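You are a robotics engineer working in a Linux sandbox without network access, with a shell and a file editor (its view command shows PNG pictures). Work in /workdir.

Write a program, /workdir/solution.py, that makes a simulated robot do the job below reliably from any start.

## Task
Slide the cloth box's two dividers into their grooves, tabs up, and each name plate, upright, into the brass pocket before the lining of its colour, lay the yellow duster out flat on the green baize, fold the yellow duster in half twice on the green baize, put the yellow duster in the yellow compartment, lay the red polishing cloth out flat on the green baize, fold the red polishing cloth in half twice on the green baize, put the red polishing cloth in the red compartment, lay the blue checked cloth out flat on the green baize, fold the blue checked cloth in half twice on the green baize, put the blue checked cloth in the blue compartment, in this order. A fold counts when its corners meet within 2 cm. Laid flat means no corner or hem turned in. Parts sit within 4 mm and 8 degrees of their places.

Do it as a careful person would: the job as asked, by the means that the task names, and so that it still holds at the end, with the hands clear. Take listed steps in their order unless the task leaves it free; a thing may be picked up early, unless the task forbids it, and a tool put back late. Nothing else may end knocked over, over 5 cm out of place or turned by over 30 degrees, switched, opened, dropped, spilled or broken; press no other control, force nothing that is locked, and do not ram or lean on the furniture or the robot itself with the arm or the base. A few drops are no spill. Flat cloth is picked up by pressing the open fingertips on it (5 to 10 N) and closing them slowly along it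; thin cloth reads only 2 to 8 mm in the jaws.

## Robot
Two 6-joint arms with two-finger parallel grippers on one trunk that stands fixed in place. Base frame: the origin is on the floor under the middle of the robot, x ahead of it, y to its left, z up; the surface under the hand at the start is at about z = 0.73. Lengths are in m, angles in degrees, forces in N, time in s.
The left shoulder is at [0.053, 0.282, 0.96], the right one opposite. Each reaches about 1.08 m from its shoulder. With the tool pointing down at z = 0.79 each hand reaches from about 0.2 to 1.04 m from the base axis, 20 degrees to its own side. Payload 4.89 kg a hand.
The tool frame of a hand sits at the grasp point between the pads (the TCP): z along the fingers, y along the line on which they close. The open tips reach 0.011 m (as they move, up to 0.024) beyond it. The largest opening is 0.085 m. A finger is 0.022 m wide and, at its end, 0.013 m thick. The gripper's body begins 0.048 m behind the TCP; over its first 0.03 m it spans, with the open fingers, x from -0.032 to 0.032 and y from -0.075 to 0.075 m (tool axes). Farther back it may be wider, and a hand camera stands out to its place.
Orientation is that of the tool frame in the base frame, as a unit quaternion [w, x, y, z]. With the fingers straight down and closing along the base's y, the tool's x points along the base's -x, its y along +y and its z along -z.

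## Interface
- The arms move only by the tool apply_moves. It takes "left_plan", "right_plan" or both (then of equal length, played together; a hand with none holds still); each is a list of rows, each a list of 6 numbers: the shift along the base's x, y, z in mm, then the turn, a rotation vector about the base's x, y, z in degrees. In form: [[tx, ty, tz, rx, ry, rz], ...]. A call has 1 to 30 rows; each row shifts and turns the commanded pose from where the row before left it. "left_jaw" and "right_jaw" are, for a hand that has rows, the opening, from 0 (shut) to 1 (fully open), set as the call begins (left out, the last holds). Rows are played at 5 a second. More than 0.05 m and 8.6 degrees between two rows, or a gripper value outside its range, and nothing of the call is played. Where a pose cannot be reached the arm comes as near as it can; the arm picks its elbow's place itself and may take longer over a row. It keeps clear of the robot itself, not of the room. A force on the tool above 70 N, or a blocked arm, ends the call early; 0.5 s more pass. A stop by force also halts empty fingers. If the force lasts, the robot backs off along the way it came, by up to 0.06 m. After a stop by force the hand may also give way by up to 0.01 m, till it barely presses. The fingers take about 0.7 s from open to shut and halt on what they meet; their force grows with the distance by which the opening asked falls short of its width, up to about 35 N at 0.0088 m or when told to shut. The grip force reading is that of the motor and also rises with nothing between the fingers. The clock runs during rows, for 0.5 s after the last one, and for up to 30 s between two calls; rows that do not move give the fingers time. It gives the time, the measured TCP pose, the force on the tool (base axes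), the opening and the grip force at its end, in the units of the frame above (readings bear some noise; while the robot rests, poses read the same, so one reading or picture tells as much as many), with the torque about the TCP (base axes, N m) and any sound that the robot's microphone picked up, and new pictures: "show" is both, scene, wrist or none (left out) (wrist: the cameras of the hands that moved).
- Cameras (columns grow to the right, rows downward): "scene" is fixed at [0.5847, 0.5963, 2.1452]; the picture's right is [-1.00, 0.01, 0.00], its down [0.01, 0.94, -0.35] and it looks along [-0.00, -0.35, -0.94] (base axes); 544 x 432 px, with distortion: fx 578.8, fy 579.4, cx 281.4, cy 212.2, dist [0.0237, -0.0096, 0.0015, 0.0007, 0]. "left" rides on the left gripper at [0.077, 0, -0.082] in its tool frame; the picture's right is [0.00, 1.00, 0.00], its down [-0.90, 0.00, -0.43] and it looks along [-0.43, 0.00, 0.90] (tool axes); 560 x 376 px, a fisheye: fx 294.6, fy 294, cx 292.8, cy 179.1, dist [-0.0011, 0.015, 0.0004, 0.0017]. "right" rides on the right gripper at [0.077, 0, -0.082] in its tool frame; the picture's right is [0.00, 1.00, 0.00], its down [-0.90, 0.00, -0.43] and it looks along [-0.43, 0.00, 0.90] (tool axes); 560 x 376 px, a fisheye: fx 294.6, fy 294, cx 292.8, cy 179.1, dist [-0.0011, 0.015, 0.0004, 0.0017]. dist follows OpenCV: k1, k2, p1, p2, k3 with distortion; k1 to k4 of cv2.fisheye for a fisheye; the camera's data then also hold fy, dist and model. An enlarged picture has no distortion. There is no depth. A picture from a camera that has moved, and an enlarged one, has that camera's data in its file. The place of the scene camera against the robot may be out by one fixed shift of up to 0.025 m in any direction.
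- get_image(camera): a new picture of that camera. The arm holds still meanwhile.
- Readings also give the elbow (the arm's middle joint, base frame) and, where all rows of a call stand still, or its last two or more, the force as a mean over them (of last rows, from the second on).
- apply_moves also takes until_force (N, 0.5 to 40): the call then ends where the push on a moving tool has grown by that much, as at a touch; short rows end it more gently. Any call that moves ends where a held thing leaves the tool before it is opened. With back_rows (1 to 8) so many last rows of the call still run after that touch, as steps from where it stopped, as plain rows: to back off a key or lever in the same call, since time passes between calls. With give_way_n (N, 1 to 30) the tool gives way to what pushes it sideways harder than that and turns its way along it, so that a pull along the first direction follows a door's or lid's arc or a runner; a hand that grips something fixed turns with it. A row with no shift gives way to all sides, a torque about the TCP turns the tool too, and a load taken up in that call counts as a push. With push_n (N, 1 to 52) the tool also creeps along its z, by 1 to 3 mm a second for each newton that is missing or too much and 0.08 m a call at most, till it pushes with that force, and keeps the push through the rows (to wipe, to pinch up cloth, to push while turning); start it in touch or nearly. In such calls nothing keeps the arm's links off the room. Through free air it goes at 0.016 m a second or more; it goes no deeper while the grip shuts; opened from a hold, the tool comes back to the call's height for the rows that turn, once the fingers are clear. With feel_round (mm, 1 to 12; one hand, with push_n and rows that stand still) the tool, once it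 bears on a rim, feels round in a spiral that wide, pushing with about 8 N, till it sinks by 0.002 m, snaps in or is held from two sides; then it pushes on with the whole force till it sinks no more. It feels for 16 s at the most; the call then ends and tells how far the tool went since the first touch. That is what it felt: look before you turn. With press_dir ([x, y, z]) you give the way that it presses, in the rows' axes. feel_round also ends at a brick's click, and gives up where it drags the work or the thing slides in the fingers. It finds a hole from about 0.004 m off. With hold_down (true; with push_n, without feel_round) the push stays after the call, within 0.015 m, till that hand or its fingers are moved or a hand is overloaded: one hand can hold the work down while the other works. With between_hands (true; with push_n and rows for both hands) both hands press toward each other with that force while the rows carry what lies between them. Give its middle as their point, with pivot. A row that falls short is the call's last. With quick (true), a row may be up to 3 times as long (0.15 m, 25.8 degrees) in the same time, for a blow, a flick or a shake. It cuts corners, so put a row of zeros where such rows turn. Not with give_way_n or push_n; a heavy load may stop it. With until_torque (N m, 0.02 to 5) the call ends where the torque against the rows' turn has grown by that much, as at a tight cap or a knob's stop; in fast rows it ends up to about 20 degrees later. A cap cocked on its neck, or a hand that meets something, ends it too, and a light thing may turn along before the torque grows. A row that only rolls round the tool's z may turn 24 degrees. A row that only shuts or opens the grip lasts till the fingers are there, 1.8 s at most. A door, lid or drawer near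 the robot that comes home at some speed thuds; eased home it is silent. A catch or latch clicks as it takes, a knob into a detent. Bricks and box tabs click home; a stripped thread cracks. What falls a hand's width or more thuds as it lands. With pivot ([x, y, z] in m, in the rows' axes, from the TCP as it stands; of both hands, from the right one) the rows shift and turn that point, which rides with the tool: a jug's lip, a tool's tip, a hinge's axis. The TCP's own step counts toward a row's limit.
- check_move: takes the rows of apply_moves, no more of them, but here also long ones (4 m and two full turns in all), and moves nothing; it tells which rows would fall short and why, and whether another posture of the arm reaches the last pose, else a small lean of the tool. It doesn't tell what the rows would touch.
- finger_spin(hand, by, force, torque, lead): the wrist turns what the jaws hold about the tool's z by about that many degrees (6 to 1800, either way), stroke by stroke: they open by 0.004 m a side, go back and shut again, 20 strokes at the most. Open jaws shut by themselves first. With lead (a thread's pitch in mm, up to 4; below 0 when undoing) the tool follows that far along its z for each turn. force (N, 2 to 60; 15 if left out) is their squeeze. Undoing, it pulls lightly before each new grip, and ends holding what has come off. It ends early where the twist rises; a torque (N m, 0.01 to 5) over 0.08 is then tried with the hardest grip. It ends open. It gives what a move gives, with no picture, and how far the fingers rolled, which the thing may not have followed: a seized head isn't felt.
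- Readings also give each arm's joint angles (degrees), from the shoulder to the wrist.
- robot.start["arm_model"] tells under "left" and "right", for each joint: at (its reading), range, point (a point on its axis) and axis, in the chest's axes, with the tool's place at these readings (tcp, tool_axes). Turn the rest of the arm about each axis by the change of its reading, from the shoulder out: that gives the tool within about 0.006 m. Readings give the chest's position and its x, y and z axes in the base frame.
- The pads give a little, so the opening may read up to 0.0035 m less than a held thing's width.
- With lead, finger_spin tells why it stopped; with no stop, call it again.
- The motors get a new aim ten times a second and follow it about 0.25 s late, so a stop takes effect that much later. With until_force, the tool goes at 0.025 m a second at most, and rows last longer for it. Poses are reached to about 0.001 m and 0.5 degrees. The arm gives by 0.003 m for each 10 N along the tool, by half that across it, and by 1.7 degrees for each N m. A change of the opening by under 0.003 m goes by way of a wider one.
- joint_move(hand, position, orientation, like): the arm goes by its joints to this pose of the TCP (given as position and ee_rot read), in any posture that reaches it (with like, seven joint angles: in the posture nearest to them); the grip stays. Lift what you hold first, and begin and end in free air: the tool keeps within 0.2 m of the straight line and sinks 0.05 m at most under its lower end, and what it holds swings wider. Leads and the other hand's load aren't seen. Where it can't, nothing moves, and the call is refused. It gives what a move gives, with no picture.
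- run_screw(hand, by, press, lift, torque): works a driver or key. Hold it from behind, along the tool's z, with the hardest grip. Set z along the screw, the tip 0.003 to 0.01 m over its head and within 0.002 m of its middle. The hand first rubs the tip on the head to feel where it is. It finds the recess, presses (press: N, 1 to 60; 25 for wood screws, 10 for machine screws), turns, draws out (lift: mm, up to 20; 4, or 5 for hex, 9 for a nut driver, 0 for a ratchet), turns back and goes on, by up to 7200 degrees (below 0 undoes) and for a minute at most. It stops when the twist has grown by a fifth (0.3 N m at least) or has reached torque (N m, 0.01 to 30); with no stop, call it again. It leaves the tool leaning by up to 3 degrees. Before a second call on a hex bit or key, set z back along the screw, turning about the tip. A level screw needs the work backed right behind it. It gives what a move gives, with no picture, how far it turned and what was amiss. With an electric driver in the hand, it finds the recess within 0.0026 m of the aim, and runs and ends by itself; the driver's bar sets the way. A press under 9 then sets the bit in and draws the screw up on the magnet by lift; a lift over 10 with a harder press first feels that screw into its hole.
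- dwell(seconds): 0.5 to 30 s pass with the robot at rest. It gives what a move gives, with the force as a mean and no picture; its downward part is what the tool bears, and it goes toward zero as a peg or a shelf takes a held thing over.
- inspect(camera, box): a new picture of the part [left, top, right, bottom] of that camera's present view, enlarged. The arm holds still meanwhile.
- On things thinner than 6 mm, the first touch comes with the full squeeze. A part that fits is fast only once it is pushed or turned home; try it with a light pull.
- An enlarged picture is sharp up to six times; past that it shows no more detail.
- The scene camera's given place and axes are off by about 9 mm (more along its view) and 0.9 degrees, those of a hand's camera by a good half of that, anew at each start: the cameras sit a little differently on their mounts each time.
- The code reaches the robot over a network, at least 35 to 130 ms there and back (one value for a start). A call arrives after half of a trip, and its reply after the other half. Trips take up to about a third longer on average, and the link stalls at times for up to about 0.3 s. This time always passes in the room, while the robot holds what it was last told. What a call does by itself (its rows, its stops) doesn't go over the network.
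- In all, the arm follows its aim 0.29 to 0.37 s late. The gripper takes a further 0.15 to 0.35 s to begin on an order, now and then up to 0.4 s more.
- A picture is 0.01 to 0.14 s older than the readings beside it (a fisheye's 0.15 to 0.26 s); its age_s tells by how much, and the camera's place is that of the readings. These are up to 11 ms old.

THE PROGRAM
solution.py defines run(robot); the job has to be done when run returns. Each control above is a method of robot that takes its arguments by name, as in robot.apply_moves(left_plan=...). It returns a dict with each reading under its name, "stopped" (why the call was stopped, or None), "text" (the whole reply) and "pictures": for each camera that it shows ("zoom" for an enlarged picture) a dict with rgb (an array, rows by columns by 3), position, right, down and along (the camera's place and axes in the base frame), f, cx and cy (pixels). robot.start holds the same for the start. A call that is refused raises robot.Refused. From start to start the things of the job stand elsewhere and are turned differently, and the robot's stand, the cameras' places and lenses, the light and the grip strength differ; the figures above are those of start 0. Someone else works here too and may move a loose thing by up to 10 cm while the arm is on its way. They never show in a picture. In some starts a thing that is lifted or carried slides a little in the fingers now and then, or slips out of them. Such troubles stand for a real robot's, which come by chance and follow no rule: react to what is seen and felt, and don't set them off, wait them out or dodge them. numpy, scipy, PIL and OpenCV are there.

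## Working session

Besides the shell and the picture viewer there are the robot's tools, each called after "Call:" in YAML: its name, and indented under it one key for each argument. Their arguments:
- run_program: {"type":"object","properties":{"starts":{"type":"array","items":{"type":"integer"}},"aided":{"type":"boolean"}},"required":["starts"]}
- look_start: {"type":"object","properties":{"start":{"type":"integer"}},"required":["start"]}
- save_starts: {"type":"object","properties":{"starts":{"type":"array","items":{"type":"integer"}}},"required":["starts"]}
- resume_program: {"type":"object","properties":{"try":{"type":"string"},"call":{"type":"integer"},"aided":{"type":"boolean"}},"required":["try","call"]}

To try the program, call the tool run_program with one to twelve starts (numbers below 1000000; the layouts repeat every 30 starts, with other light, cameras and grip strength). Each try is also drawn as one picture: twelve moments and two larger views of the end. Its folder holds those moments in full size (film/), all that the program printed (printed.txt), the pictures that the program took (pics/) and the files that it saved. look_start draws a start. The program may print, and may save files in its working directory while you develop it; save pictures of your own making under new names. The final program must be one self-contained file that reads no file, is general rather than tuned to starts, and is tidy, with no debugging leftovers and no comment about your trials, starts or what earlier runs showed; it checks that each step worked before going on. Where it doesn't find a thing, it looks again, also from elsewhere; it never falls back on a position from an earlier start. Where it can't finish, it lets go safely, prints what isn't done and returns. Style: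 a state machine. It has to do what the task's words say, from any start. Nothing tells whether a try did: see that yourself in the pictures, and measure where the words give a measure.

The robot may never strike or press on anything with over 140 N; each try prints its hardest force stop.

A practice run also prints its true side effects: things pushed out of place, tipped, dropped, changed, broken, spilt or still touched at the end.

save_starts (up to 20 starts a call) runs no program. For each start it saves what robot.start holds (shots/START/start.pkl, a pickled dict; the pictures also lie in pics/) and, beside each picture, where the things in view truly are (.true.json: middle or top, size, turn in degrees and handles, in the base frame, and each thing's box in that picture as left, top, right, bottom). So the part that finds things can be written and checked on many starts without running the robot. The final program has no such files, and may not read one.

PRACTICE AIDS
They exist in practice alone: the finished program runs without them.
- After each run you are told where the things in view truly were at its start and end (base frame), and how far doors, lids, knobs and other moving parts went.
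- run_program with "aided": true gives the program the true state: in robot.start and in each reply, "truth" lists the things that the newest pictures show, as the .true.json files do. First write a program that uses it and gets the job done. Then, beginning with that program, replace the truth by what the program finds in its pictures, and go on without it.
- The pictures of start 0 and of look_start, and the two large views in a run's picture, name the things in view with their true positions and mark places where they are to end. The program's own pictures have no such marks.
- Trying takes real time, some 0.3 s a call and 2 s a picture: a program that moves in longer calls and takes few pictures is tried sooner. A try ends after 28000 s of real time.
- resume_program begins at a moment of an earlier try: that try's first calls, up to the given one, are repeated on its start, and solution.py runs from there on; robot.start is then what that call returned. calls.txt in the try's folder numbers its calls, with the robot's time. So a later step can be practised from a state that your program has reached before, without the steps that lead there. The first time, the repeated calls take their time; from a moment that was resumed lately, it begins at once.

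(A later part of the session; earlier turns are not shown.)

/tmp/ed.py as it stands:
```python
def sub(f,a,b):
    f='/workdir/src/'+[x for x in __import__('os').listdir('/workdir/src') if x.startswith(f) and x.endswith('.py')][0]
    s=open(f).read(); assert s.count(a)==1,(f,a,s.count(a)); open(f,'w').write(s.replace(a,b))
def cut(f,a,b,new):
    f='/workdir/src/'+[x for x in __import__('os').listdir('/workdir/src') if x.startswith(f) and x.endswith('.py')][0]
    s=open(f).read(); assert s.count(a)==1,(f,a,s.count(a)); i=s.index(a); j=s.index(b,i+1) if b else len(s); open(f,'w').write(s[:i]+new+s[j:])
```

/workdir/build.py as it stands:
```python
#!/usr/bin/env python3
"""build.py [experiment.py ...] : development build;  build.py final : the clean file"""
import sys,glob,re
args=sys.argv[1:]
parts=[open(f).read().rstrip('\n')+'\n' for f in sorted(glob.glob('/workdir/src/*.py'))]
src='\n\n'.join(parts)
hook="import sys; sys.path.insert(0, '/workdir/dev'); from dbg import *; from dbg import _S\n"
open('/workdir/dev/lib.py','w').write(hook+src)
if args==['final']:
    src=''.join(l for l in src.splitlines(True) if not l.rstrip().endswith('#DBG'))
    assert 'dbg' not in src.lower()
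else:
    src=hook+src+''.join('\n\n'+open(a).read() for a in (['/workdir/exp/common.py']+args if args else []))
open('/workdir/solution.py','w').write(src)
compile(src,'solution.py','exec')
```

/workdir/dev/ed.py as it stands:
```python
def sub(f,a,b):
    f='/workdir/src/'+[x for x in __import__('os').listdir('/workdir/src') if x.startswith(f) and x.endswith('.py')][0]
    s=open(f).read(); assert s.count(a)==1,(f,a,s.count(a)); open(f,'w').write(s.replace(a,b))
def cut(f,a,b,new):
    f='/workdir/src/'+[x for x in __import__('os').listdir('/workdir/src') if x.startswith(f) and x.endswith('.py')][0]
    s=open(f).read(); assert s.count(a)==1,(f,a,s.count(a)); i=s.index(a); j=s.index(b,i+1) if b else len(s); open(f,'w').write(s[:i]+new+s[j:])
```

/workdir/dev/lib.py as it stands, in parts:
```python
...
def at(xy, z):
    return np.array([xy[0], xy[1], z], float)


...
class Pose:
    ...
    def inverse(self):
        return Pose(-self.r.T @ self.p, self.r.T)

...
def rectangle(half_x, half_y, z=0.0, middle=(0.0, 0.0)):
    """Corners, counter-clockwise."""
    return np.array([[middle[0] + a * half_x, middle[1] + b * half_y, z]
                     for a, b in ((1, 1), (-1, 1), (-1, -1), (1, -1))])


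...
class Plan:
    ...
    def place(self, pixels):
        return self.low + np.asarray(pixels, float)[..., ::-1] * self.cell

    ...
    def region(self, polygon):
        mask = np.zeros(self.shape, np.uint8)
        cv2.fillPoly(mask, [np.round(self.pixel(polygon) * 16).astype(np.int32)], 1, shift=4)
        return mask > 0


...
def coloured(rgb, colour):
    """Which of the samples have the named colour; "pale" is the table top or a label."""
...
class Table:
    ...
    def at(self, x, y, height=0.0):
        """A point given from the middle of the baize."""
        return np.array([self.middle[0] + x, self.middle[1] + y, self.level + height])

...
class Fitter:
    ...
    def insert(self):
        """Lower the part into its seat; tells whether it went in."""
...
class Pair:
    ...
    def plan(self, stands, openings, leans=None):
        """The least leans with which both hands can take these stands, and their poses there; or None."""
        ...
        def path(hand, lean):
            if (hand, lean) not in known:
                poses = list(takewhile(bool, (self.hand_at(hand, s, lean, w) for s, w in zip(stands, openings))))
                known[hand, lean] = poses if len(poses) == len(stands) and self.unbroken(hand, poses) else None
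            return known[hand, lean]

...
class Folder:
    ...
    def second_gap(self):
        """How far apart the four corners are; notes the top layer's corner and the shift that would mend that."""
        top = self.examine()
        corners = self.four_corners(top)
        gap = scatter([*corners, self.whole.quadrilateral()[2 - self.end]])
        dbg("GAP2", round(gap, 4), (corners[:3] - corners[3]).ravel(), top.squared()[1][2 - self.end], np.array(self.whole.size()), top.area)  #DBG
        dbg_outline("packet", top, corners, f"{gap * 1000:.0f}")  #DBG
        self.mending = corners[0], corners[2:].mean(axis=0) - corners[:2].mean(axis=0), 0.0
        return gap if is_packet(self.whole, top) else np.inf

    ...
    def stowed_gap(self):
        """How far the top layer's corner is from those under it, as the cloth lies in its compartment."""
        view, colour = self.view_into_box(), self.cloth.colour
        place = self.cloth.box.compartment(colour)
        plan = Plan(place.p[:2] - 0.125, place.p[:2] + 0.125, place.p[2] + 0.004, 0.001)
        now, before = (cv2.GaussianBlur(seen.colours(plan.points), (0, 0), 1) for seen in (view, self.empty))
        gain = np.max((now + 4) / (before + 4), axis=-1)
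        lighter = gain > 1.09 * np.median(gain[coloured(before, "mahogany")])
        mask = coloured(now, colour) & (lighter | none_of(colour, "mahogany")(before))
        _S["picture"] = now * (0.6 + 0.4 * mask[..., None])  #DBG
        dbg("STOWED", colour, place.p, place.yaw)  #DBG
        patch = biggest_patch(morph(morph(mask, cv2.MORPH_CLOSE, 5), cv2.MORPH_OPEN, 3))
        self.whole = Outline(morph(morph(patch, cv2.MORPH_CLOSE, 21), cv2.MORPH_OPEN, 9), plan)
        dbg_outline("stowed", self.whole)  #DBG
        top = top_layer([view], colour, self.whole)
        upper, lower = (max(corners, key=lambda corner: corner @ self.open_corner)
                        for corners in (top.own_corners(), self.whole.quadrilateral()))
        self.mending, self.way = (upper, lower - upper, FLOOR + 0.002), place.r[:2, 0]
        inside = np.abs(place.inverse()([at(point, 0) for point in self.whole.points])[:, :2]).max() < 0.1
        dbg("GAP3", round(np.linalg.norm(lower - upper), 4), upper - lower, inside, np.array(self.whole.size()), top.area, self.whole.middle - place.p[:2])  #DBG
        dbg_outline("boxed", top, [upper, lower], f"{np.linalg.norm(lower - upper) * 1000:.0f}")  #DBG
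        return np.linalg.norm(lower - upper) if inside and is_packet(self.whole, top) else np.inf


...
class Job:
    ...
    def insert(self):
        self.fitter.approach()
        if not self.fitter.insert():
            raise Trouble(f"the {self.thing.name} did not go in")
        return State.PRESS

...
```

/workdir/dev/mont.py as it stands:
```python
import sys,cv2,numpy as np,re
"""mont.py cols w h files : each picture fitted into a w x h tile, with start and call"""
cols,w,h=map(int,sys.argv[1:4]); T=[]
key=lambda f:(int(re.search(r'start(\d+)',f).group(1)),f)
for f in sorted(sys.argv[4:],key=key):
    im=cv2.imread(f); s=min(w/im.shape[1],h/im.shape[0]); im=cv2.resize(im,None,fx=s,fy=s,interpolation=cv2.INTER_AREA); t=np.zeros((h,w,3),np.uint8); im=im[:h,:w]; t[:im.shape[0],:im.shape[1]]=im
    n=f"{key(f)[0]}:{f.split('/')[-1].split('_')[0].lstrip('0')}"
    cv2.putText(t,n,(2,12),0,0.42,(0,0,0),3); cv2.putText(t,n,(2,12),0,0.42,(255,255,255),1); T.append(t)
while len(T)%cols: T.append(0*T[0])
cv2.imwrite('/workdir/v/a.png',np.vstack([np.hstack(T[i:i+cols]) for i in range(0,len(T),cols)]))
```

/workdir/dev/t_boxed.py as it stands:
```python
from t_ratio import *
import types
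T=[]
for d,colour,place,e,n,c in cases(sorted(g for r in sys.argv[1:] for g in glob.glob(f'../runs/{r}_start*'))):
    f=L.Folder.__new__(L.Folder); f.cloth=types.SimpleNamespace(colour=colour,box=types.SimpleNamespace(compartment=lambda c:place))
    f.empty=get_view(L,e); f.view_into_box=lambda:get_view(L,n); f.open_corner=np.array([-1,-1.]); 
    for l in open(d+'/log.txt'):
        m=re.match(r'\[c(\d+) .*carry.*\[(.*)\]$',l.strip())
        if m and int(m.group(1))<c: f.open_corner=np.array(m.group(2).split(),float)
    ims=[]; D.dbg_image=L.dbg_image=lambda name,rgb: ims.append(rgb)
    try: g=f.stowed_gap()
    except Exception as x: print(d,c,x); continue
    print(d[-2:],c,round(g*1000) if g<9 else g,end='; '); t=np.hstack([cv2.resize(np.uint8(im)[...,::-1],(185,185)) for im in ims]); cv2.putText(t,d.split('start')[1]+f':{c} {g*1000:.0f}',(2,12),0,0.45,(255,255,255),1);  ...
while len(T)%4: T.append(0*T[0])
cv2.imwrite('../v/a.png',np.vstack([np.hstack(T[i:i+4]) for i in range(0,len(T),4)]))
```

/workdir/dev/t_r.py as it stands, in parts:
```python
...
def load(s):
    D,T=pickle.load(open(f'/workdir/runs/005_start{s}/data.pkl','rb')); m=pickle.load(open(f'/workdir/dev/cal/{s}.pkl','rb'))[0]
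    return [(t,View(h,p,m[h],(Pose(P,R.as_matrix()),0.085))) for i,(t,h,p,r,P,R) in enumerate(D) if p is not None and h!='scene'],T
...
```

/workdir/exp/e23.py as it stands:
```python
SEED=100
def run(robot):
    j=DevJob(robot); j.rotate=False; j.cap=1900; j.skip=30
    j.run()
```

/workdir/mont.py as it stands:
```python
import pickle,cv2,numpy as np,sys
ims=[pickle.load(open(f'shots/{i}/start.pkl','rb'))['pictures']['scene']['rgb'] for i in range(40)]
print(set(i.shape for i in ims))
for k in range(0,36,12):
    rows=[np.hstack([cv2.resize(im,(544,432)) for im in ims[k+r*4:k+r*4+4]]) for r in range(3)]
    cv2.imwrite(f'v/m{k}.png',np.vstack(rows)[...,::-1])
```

View /workdir/v/a.png

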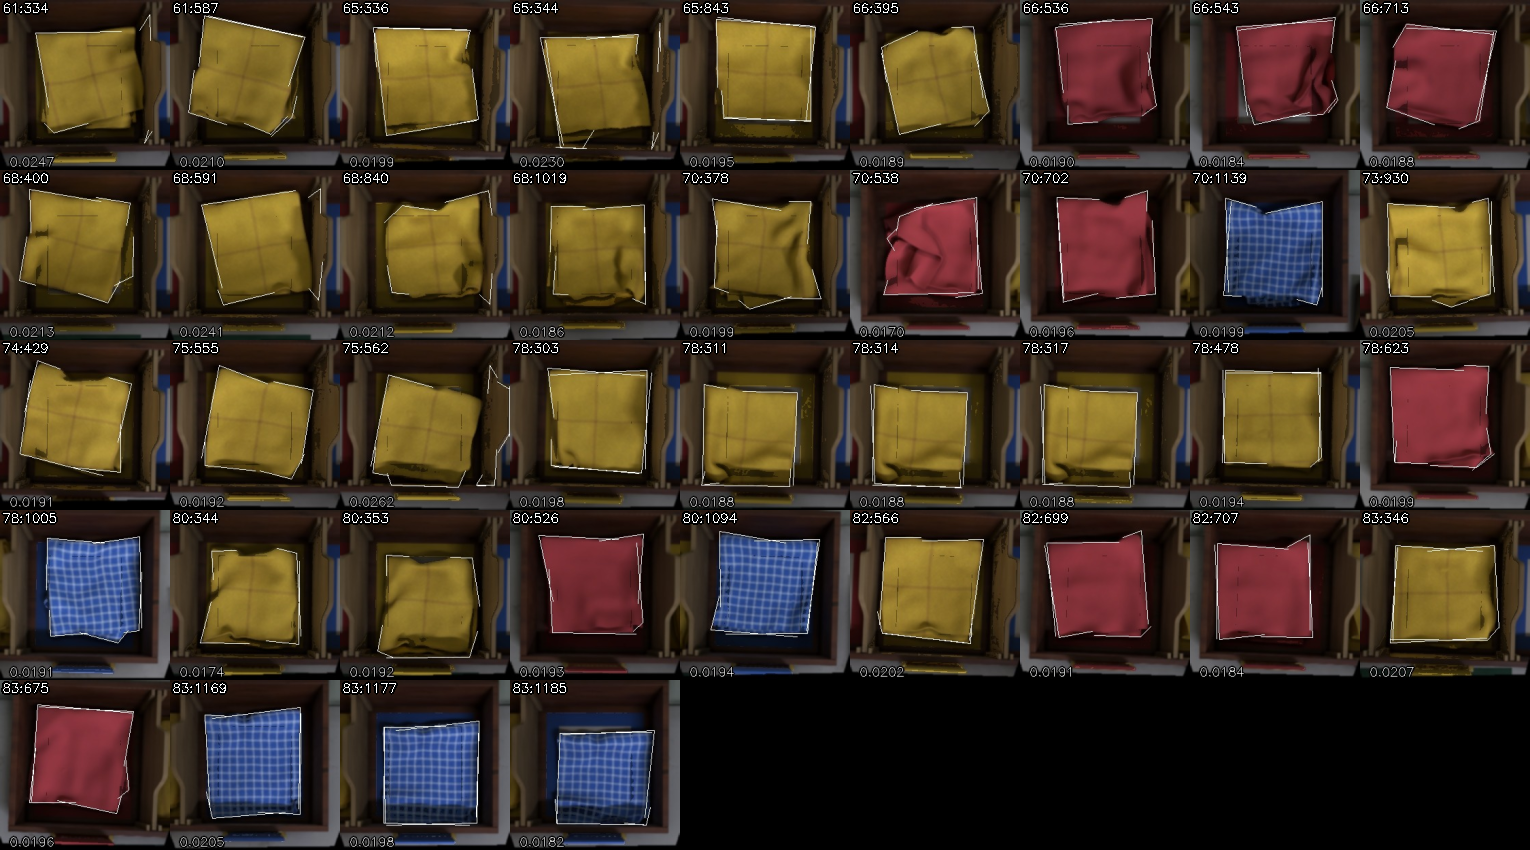

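```bash
cd /workdir; python3 - <<'E'
import sys; sys.path.insert(0,'dev')
from ed import *
cut('h_','        mask = coloured(now, colour) & (lighter','        _S["picture"] = now','''        floor, label = (plan.region(place(rectangle(*half))) for half in ((0.084, 0.0875), (0.056, 0.06)))
        mask = coloured(now, colour) & floor & (lighter | label)
''')
sub('h_','''        inside = np.abs(place.inverse()([at(point, 0) for point in self.whole.points])[:, :2]).max() < 0.1
''','')
sub('h_','upper - lower, inside, np','upper - lower, np')
sub('h_','if inside and is_packet','if is_packet')
E
python3 build.py exp/dj.py exp/e23.py; cd dev; sed -i "s/for im in ims\])/for im in ims[1:]])/; s/(185,185)/(190,190)/; s/%4: T/%8: T/; s/T\[i:i+4\]) for i in range(0,len(T),4)/T[i:i+8]) for i in range(0,len(T),8)/" t_boxed.py; python3 t_boxed.py 030 >/dev/null
```

```text
(no output)
```

View /workdir/v/a.png

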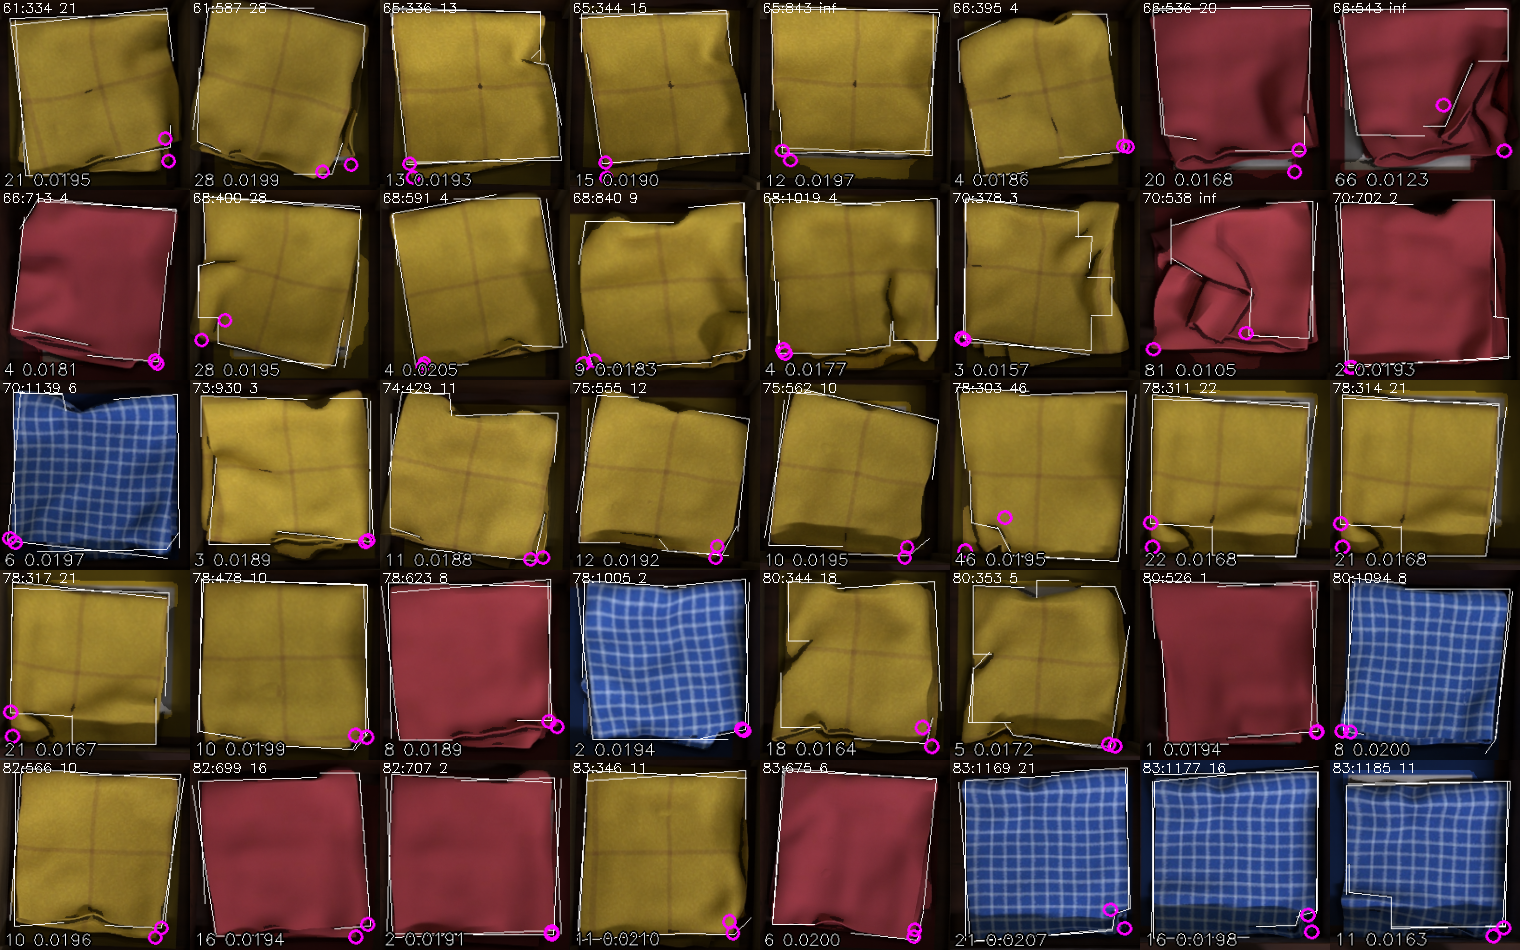

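```bash
cd /workdir; python3 - <<'E'
import json,glob
d=json.load(open(sorted(glob.glob('shots/0/pics/*scene*.true.json'))[0]))
for t in (d if isinstance(d,list) else d.get('things',d)):
    if 'duster' in str(t.get('name')): print(t)
E
sed -n '70,200p' dev/dbg.py | cut -c1-220; ls runs/030_start78 runs/030_start78/film; grep -rl corners runs/0*/log.txt | head -5
```

```text
{'name': 'yellow duster', 'centre': [0.57, 0.346, 0.747], 'corners': [[0.481, 0.345, 0.739], [0.613, 0.244, 0.731], [0.634, 0.4, 0.742], [0.531, 0.436, 0.731]], 'top_z': 0.784, 'box': [268, 283, 329, 363]}
    im = fit_picture(k); s = 560 / im.shape[1]
    dbg_image(name, cv2.resize(im, None, fx=s, fy=s, interpolation=cv2.INTER_AREA))
def note_truth(reply):
    for t in reply.get("truth") or []:
        _S.setdefault("T", {}).setdefault(t["name"], [])
    for name in {t["name"] for t in reply.get("truth") or []}:
        _S["T"][name] = [t for t in reply["truth"] if t["name"] == name]
def off_truth(name, place):
    T = _S.get("T", {}); p = place.p
    if "divider" in name: name = "divider"
    if name == "cloth box":
        if name not in T: return None
        t = T[name][0]; p = place([0, -0.007, 0.025])
    else:
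        if not T.get(name): return None
        t = min(T[name], key=lambda t: np.linalg.norm(np.array(t["centre"]) - p)); p = place([0, 0, t["size"][2] / 2])
    per = 360 if name == "cloth box" else 180
    return "off", np.round((p - t["centre"]) * 1000, 1).tolist(), round((place.yaw - t["yaw"] + (90 if name in ("divider", "slotted block") else 0) + per / 2) % per - per / 2, 1), t.get("tilt")
def dbg_found(finder, guess):
    place = finder.place_of(guess); part = finder.part; tiles = []
    T = _S.get("T", {}).get("divider" if "divider" in part.name else part.name) or []
    t = min(T, key=lambda t: np.linalg.norm(np.array(t["centre"]) - guess[:3]), default=None)
    dbg("found", np.round(guess[:3], 4), "tilt", round(float(np.degrees(np.arccos(abs(np.clip(place.r[2, 1], -1, 1))))), 1), "score", finder.rate(guess[None]), t and ("off", np.round((guess[:3] - t["centre"]) * 1000, 1).
    for view, w in finder.clues[-2:]:
        im = np.clip(view.rgb, 0, 255).astype(np.uint8).copy(); c = view.project(guess[:3]).astype(int); L = part.length / 2
        box = view.project(place([[-L, 0, 0], [L, 0, 0], [L, 0, part.height], [-L, 0, part.height]]))
        cv2.polylines(im, [np.round(box * 16).astype(np.int32)], True, (255, 0, 255), 1, cv2.LINE_AA, 4); cv2.line(im, tuple(box[0].astype(int)), tuple(box[1].astype(int)), (0, 255, 255), 1)
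        tiles.append(cv2.getRectSubPix(im, (240, 240), tuple(map(float, c))))
    dbg_image("found", tiles[-1])
runs/030_start78:
calls.txt
dbg
film
film.png
log.txt
pics
printed.txt
solution.py
views

runs/030_start78/film:
00_0s.png
01_57s.png
02_105s.png
03_148s.png
04_232s.png
05_361s.png
06_552s.png
07_719s.png
08_891s.png
09_1044s.png
10_1286s.png
11_1573s.png
runs/015_start0/log.txt
runs/015_start1/log.txt
runs/015_start19/log.txt
runs/015_start2/log.txt
runs/015_start26/log.txt
```

```bash
cd /workdir; grep -h corners runs/015_start{0,1,2}/log.txt | cut -c1-260 | head -24; grep -l corners runs/0*/log.txt | cut -c6-8 | uniq -c
```

```text
[c14 t24 r38] state yellow area 0.0323 sides [0.0485 0.3011 0.1141 0.2641] stray 0.0878 [(73, 5), (93, 2), (86, 3), (87, 5)] {'centre': [0.64, 0.042, 0.74], 'corners': [[0.542, 0.127, 0.732], [0.631, -0.129, 0.743], [0.676, -0.099, 0.735], [0.625, 0.202, 0.738
[c26 t44 r86] state yellow area 0.0512 sides [0.2281 0.2623 0.271  0.1496] stray 0.012 [(109, 3), (64, 10), (85, 1), (90, 2)] {'centre': [0.644, 0.015, 0.736], 'corners': [[0.473, 0.093, 0.731], [0.526, -0.048, 0.743], [0.753, -0.1, 0.731], [0.741, 0.169, 0.73
[c38 t66 r130] state yellow area 0.0723 sides [0.2601 0.2671 0.2611 0.267 ] stray 0.0068 [(93, 2), (93, 2), (93, 3), (91, 3)] {'centre': [0.614, 0.044, 0.732], 'corners': [[0.48, 0.182, 0.731], [0.477, -0.089, 0.732], [0.74, -0.097, 0.733], [0.742, 0.178, 0.73
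[c56 t84 r170] fold1 yellow area 0.0355 sides [0.268  0.1134 0.285  0.1173] stray 0.013 [(91, 2), (96, 5), (85, 4), (91, 2)] {'centre': [0.624, -0.012, 0.734], 'corners': [[0.484, 0.051, 0.747], [0.488, -0.076, 0.731], [0.752, -0.074, 0.733], [0.762, 0.05, 0.7
[c75 t106 r226] fold2 yellow area 0.018 sides [0.1345 0.11   0.1321 0.126 ] stray 0.0127 [(100, 4), (89, 9), (106, 3), (90, 4)] {'centre': [0.677, -0.006, 0.738], 'corners': [[0.615, 0.059, 0.744], [0.614, -0.073, 0.745], [0.744, -0.066, 0.744], [0.744, 0.053,
[c88 t128 r273] carried {'centre': [0.852, -0.039, 0.756], 'corners': [[0.771, -0.088, 0.74], [0.951, -0.131, 0.74], [0.956, 0.015, 0.745], [0.759, 0.003, 0.739]], 'top_z': 0.794}
[c102 t154 r323] state red area 0.029 sides [0.0202 0.3424 0.002  0.3424] stray 0.1027 [(111, 0), (112, 4), (46, 0), (46, 0)] {'centre': [0.611, 0.014, 0.737], 'corners': [[0.587, -0.144, 0.758], [0.622, -0.144, 0.741], [0.675, 0.189, 0.735], [0.667, 0.199, 0.
[c114 t174 r367] state red area 0.0281 sides [0.0212 0.3681 0.     0.3652] stray 0.1374 [(98, 4), (70, 4), (73, 1), (73, 1)] {'centre': [0.702, 0.01, 0.736], 'corners': [[0.728, 0.208, 0.731], [0.718, -0.165, 0.734], [0.739, -0.169, 0.75], [0.737, 0.199, 0.732
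[c126 t195 r418] state red area 0.0353 sides [0.0058 0.3753 0.0014 0.3743] stray 0.1661 [(125, 0), (75, 5), (77, 1), (77, 1)] {'centre': [0.661, 0.028, 0.734], 'corners': [[0.485, -0.062, 0.731], [0.737, -0.072, 0.731], [0.77, 0.186, 0.754], [0.546, 0.012, 0.7
[c30 t43 r77] state yellow area 0.0316 sides [0.0063 0.2782 0.1154 0.3105] stray 0.0821 [(72, 2), (72, 2), (73, 5), (100, 2)] {'centre': [0.649, -0.115, 0.739], 'corners': [[0.61, -0.286, 0.731], [0.641, -0.285, 0.75], [0.746, -0.036, 0.733], [0.644, 0.027, 0.
[c42 t64 r129] state yellow area 0.0541 sides [0.2211 0.272  0.1758 0.2695] stray 0.0078 [(91, 2), (106, 2), (94, 3), (90, 1)] {'centre': [0.658, -0.108, 0.734], 'corners': [[0.523, -0.219, 0.731], [0.746, -0.254, 0.741], [0.738, 0.022, 0.742], [0.568, 0.053, 
[c54 t84 r169] state yellow area 0.0717 sides [0.2582 0.2703 0.2552 0.2704] stray 0.0076 [(91, 2), (92, 2), (93, 0), (90, 5)] {'centre': [0.622, -0.108, 0.732], 'corners': [[0.48, -0.239, 0.731], [0.742, -0.25, 0.732], [0.751, 0.025, 0.732], [0.495, 0.034, 0.7
[c64 t101 r204] state yellow area 0.0277 sides [0.1259 0.1319 0.1722 0.1874] stray 0.0375 [(97, 1), (90, 2), (93, 4), (131, 0)] {'centre': [0.542, -0.181, 0.739], 'corners': [[0.445, -0.137, 0.739], [0.563, -0.29, 0.738], [0.671, -0.221, 0.741], [0.611, -0.099
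[c76 t127 r271] state yellow area 0.0344 sides [0.0741 0.2752 0.1673 0.2657] stray 0.0545 [(91, 1), (108, 3), (48, 0), (84, 3)] {'centre': [0.688, -0.102, 0.737], 'corners': [[0.592, -0.015, 0.731], [0.677, -0.271, 0.733], [0.747, -0.242, 0.735], [0.754, 0.034
[c88 t148 r308] state yellow area 0.0714 sides [0.2612 0.2682 0.2562 0.2694] stray 0.0061 [(90, 1), (93, 1), (95, 1), (92, 5)] {'centre': [0.62, -0.108, 0.732], 'corners': [[0.477, -0.241, 0.731], [0.741, -0.251, 0.731], [0.751, 0.024, 0.731], [0.494, 0.033, 0
[c14 t23 r39] state yellow area 0.0281 sides [0.0161 0.3158 0.044  0.3127] stray 0.1011 [(104, 3), (119, 1), (79, 5), (98, 0)] {'centre': [0.581, -0.051, 0.742], 'corners': [[0.556, -0.232, 0.732], [0.583, -0.23, 0.743], [0.654, 0.074, 0.752], [0.525, 0.021, 0
[c26 t48 r96] state yellow area 0.0408 sides [0.2546 0.3569 0.0441 0.2626] stray 0.0079 [(90, 4), (54, 4), (125, 0), (91, 2)] {'centre': [0.638, -0.052, 0.734], 'corners': [[0.496, -0.063, 0.731], [0.674, -0.25, 0.738], [0.702, 0.096, 0.738], [0.668, 0.139, 0.
[c36 t64 r130] state yellow area 0.0192 sides [0.1543 0.1067 0.1342 0.1111] stray 0.0347 [(41, 0), (114, 3), (108, 4), None] {'centre': [0.506, 0.017, 0.743], 'corners': [[0.412, -0.019, 0.736], [0.571, -0.032, 0.743], [0.594, 0.069, 0.75], [0.434, 0.068, 0.73
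[c49 t91 r202] state yellow area 0.0394 sides [0.1604 0.1694 0.2719 0.1761] stray 0.0192 [(94, 4), (115, 4), (55, 16), (83, 6)] {'centre': [0.615, -0.087, 0.741], 'corners': [[0.458, -0.03, 0.735], [0.547, -0.185, 0.741], [0.694, -0.147, 0.745], [0.715, 0.028,
      6 015
      1 016
     12 017
     12 018
     12 019
     12 020
     12 021
      8 023
      6 024
     10 025
     12 026
```

```bash
cd /workdir; python3 dev/mont.py 9 170 140 $(ls runs/030_start61/dbg/*_{yellow,ear}.jpg | awk -F/ '$4+0>800' ) $(ls runs/030_start74/dbg/*_{red,ear}.jpg | awk -F/ '$4+0>820' ); grep -E "open\?|taut" runs/030_start61/log.txt | tail -24 | cut -c1-170
```

```text
[c954 t1505 r4422] taut 0.215594477570391 0.2125639725505704
[c967 t1523 r4508] open? 0.0629 [0.2697 0.2421 0.2655 0.2378] [0.     0.0007 0.0059 0.0146] 0.012 [-0.0137 -0.0536]
[c974 t1538 r4572] taut 0.24301636314954062 0.2456199871116197
[c987 t1557 r4646] open? 0.0708 [0.2669 0.2628 0.2621 0.2716] [0.016  0.0029 0.0026 0.0018] 0.0125 [ 0.0048 -0.039 ]
[c1002 t1578 r4711] open? 0.0705 [0.2665 0.2636 0.264  0.2723] [0.0206 0.     0.0024 0.0016] 0.016 [-0.0158 -0.0186]
[c1018 t1603 r4787] open? 0.0699 [0.2693 0.2647 0.261  0.2666] [0.0203 0.     0.0022 0.0019] 0.0139 [0.0076 0.0024]
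[c1025 t1617 r4842] taut 0.22648239506985396 0.22457071665754222
[c1038 t1636 r4915] open? 0.0695 [0.2617 0.2638 0.2606 0.268 ] [0.     0.0069 0.0038 0.0158] 0.011 [-0.013  -0.0363]
[c1045 t1651 r4968] taut 0.23302951830683577 0.23770644730579005
[c1058 t1670 r5026] open? 0.0681 [0.2625 0.2726 0.2428 0.2723] [0.0154 0.0043 0.0043 0.002 ] 0.0122 [-0.0106 -0.0106]
[c1065 t1687 r5088] taut 0.23261292485439936 0.23241762988261264
[c1078 t1706 r5168] open? 0.0721 [0.2629 0.269  0.2725 0.2698] [0.0033 0.0156 0.0086 0.    ] 0.0113 [ 0.0127 -0.0057]
[c1093 t1726 r5229] open? 0.0704 [0.2428 0.2694 0.2669 0.2682] [0.0026 0.0022 0.0045 0.    ] 0.0069 [0.02   0.0145]
[c1100 t1739 r5271] taut 0.2437009566029632 0.24357147235987933
[c1113 t1757 r5472] open? 0.0706 [0.2549 0.2667 0.2787 0.2739] [0.0143 0.0035 0.005  0.002 ] 0.0104 [-0.0109 -0.021 ]
[c1120 t1772 r5512] taut 0.24429138741879564 0.24153384825169602
[c1133 t1790 r5559] open? 0.0715 [0.2735 0.2664 0.2786 0.2636] [0.0119 0.0049 0.0022 0.0035] 0.0129 [-0.0046 -0.0304]
[c1140 t1808 r5601] taut 0.2331932380404949 0.22846028131378976
[c1152 t1824 r5640] open? 0.0693 [0.2717 0.2643 0.2733 0.2747] [0.0014 0.014  0.0091 0.0044] 0.0169 [-0.0007 -0.036 ]
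[c1158 t1835 r5673] taut 0.24290721686692582 0.2451167542585636
[c1171 t1853 r5722] open? 0.0709 [0.2724 0.2659 0.2764 0.2737] [0.0137 0.0046 0.004  0.0015] 0.0156 [-0.0047 -0.0237]
[c1178 t1868 r5754] taut 0.24232072098548024 0.23930022850400084
[c1191 t1886 r5792] open? 0.0697 [0.2623 0.2711 0.268  0.2706] [0.0037 0.0026 0.0073 0.0143] 0.0107 [-0.0132 -0.0298]
[c1198 t1901 r5825] taut 0.2270758108411741 0.22451183750109013
```

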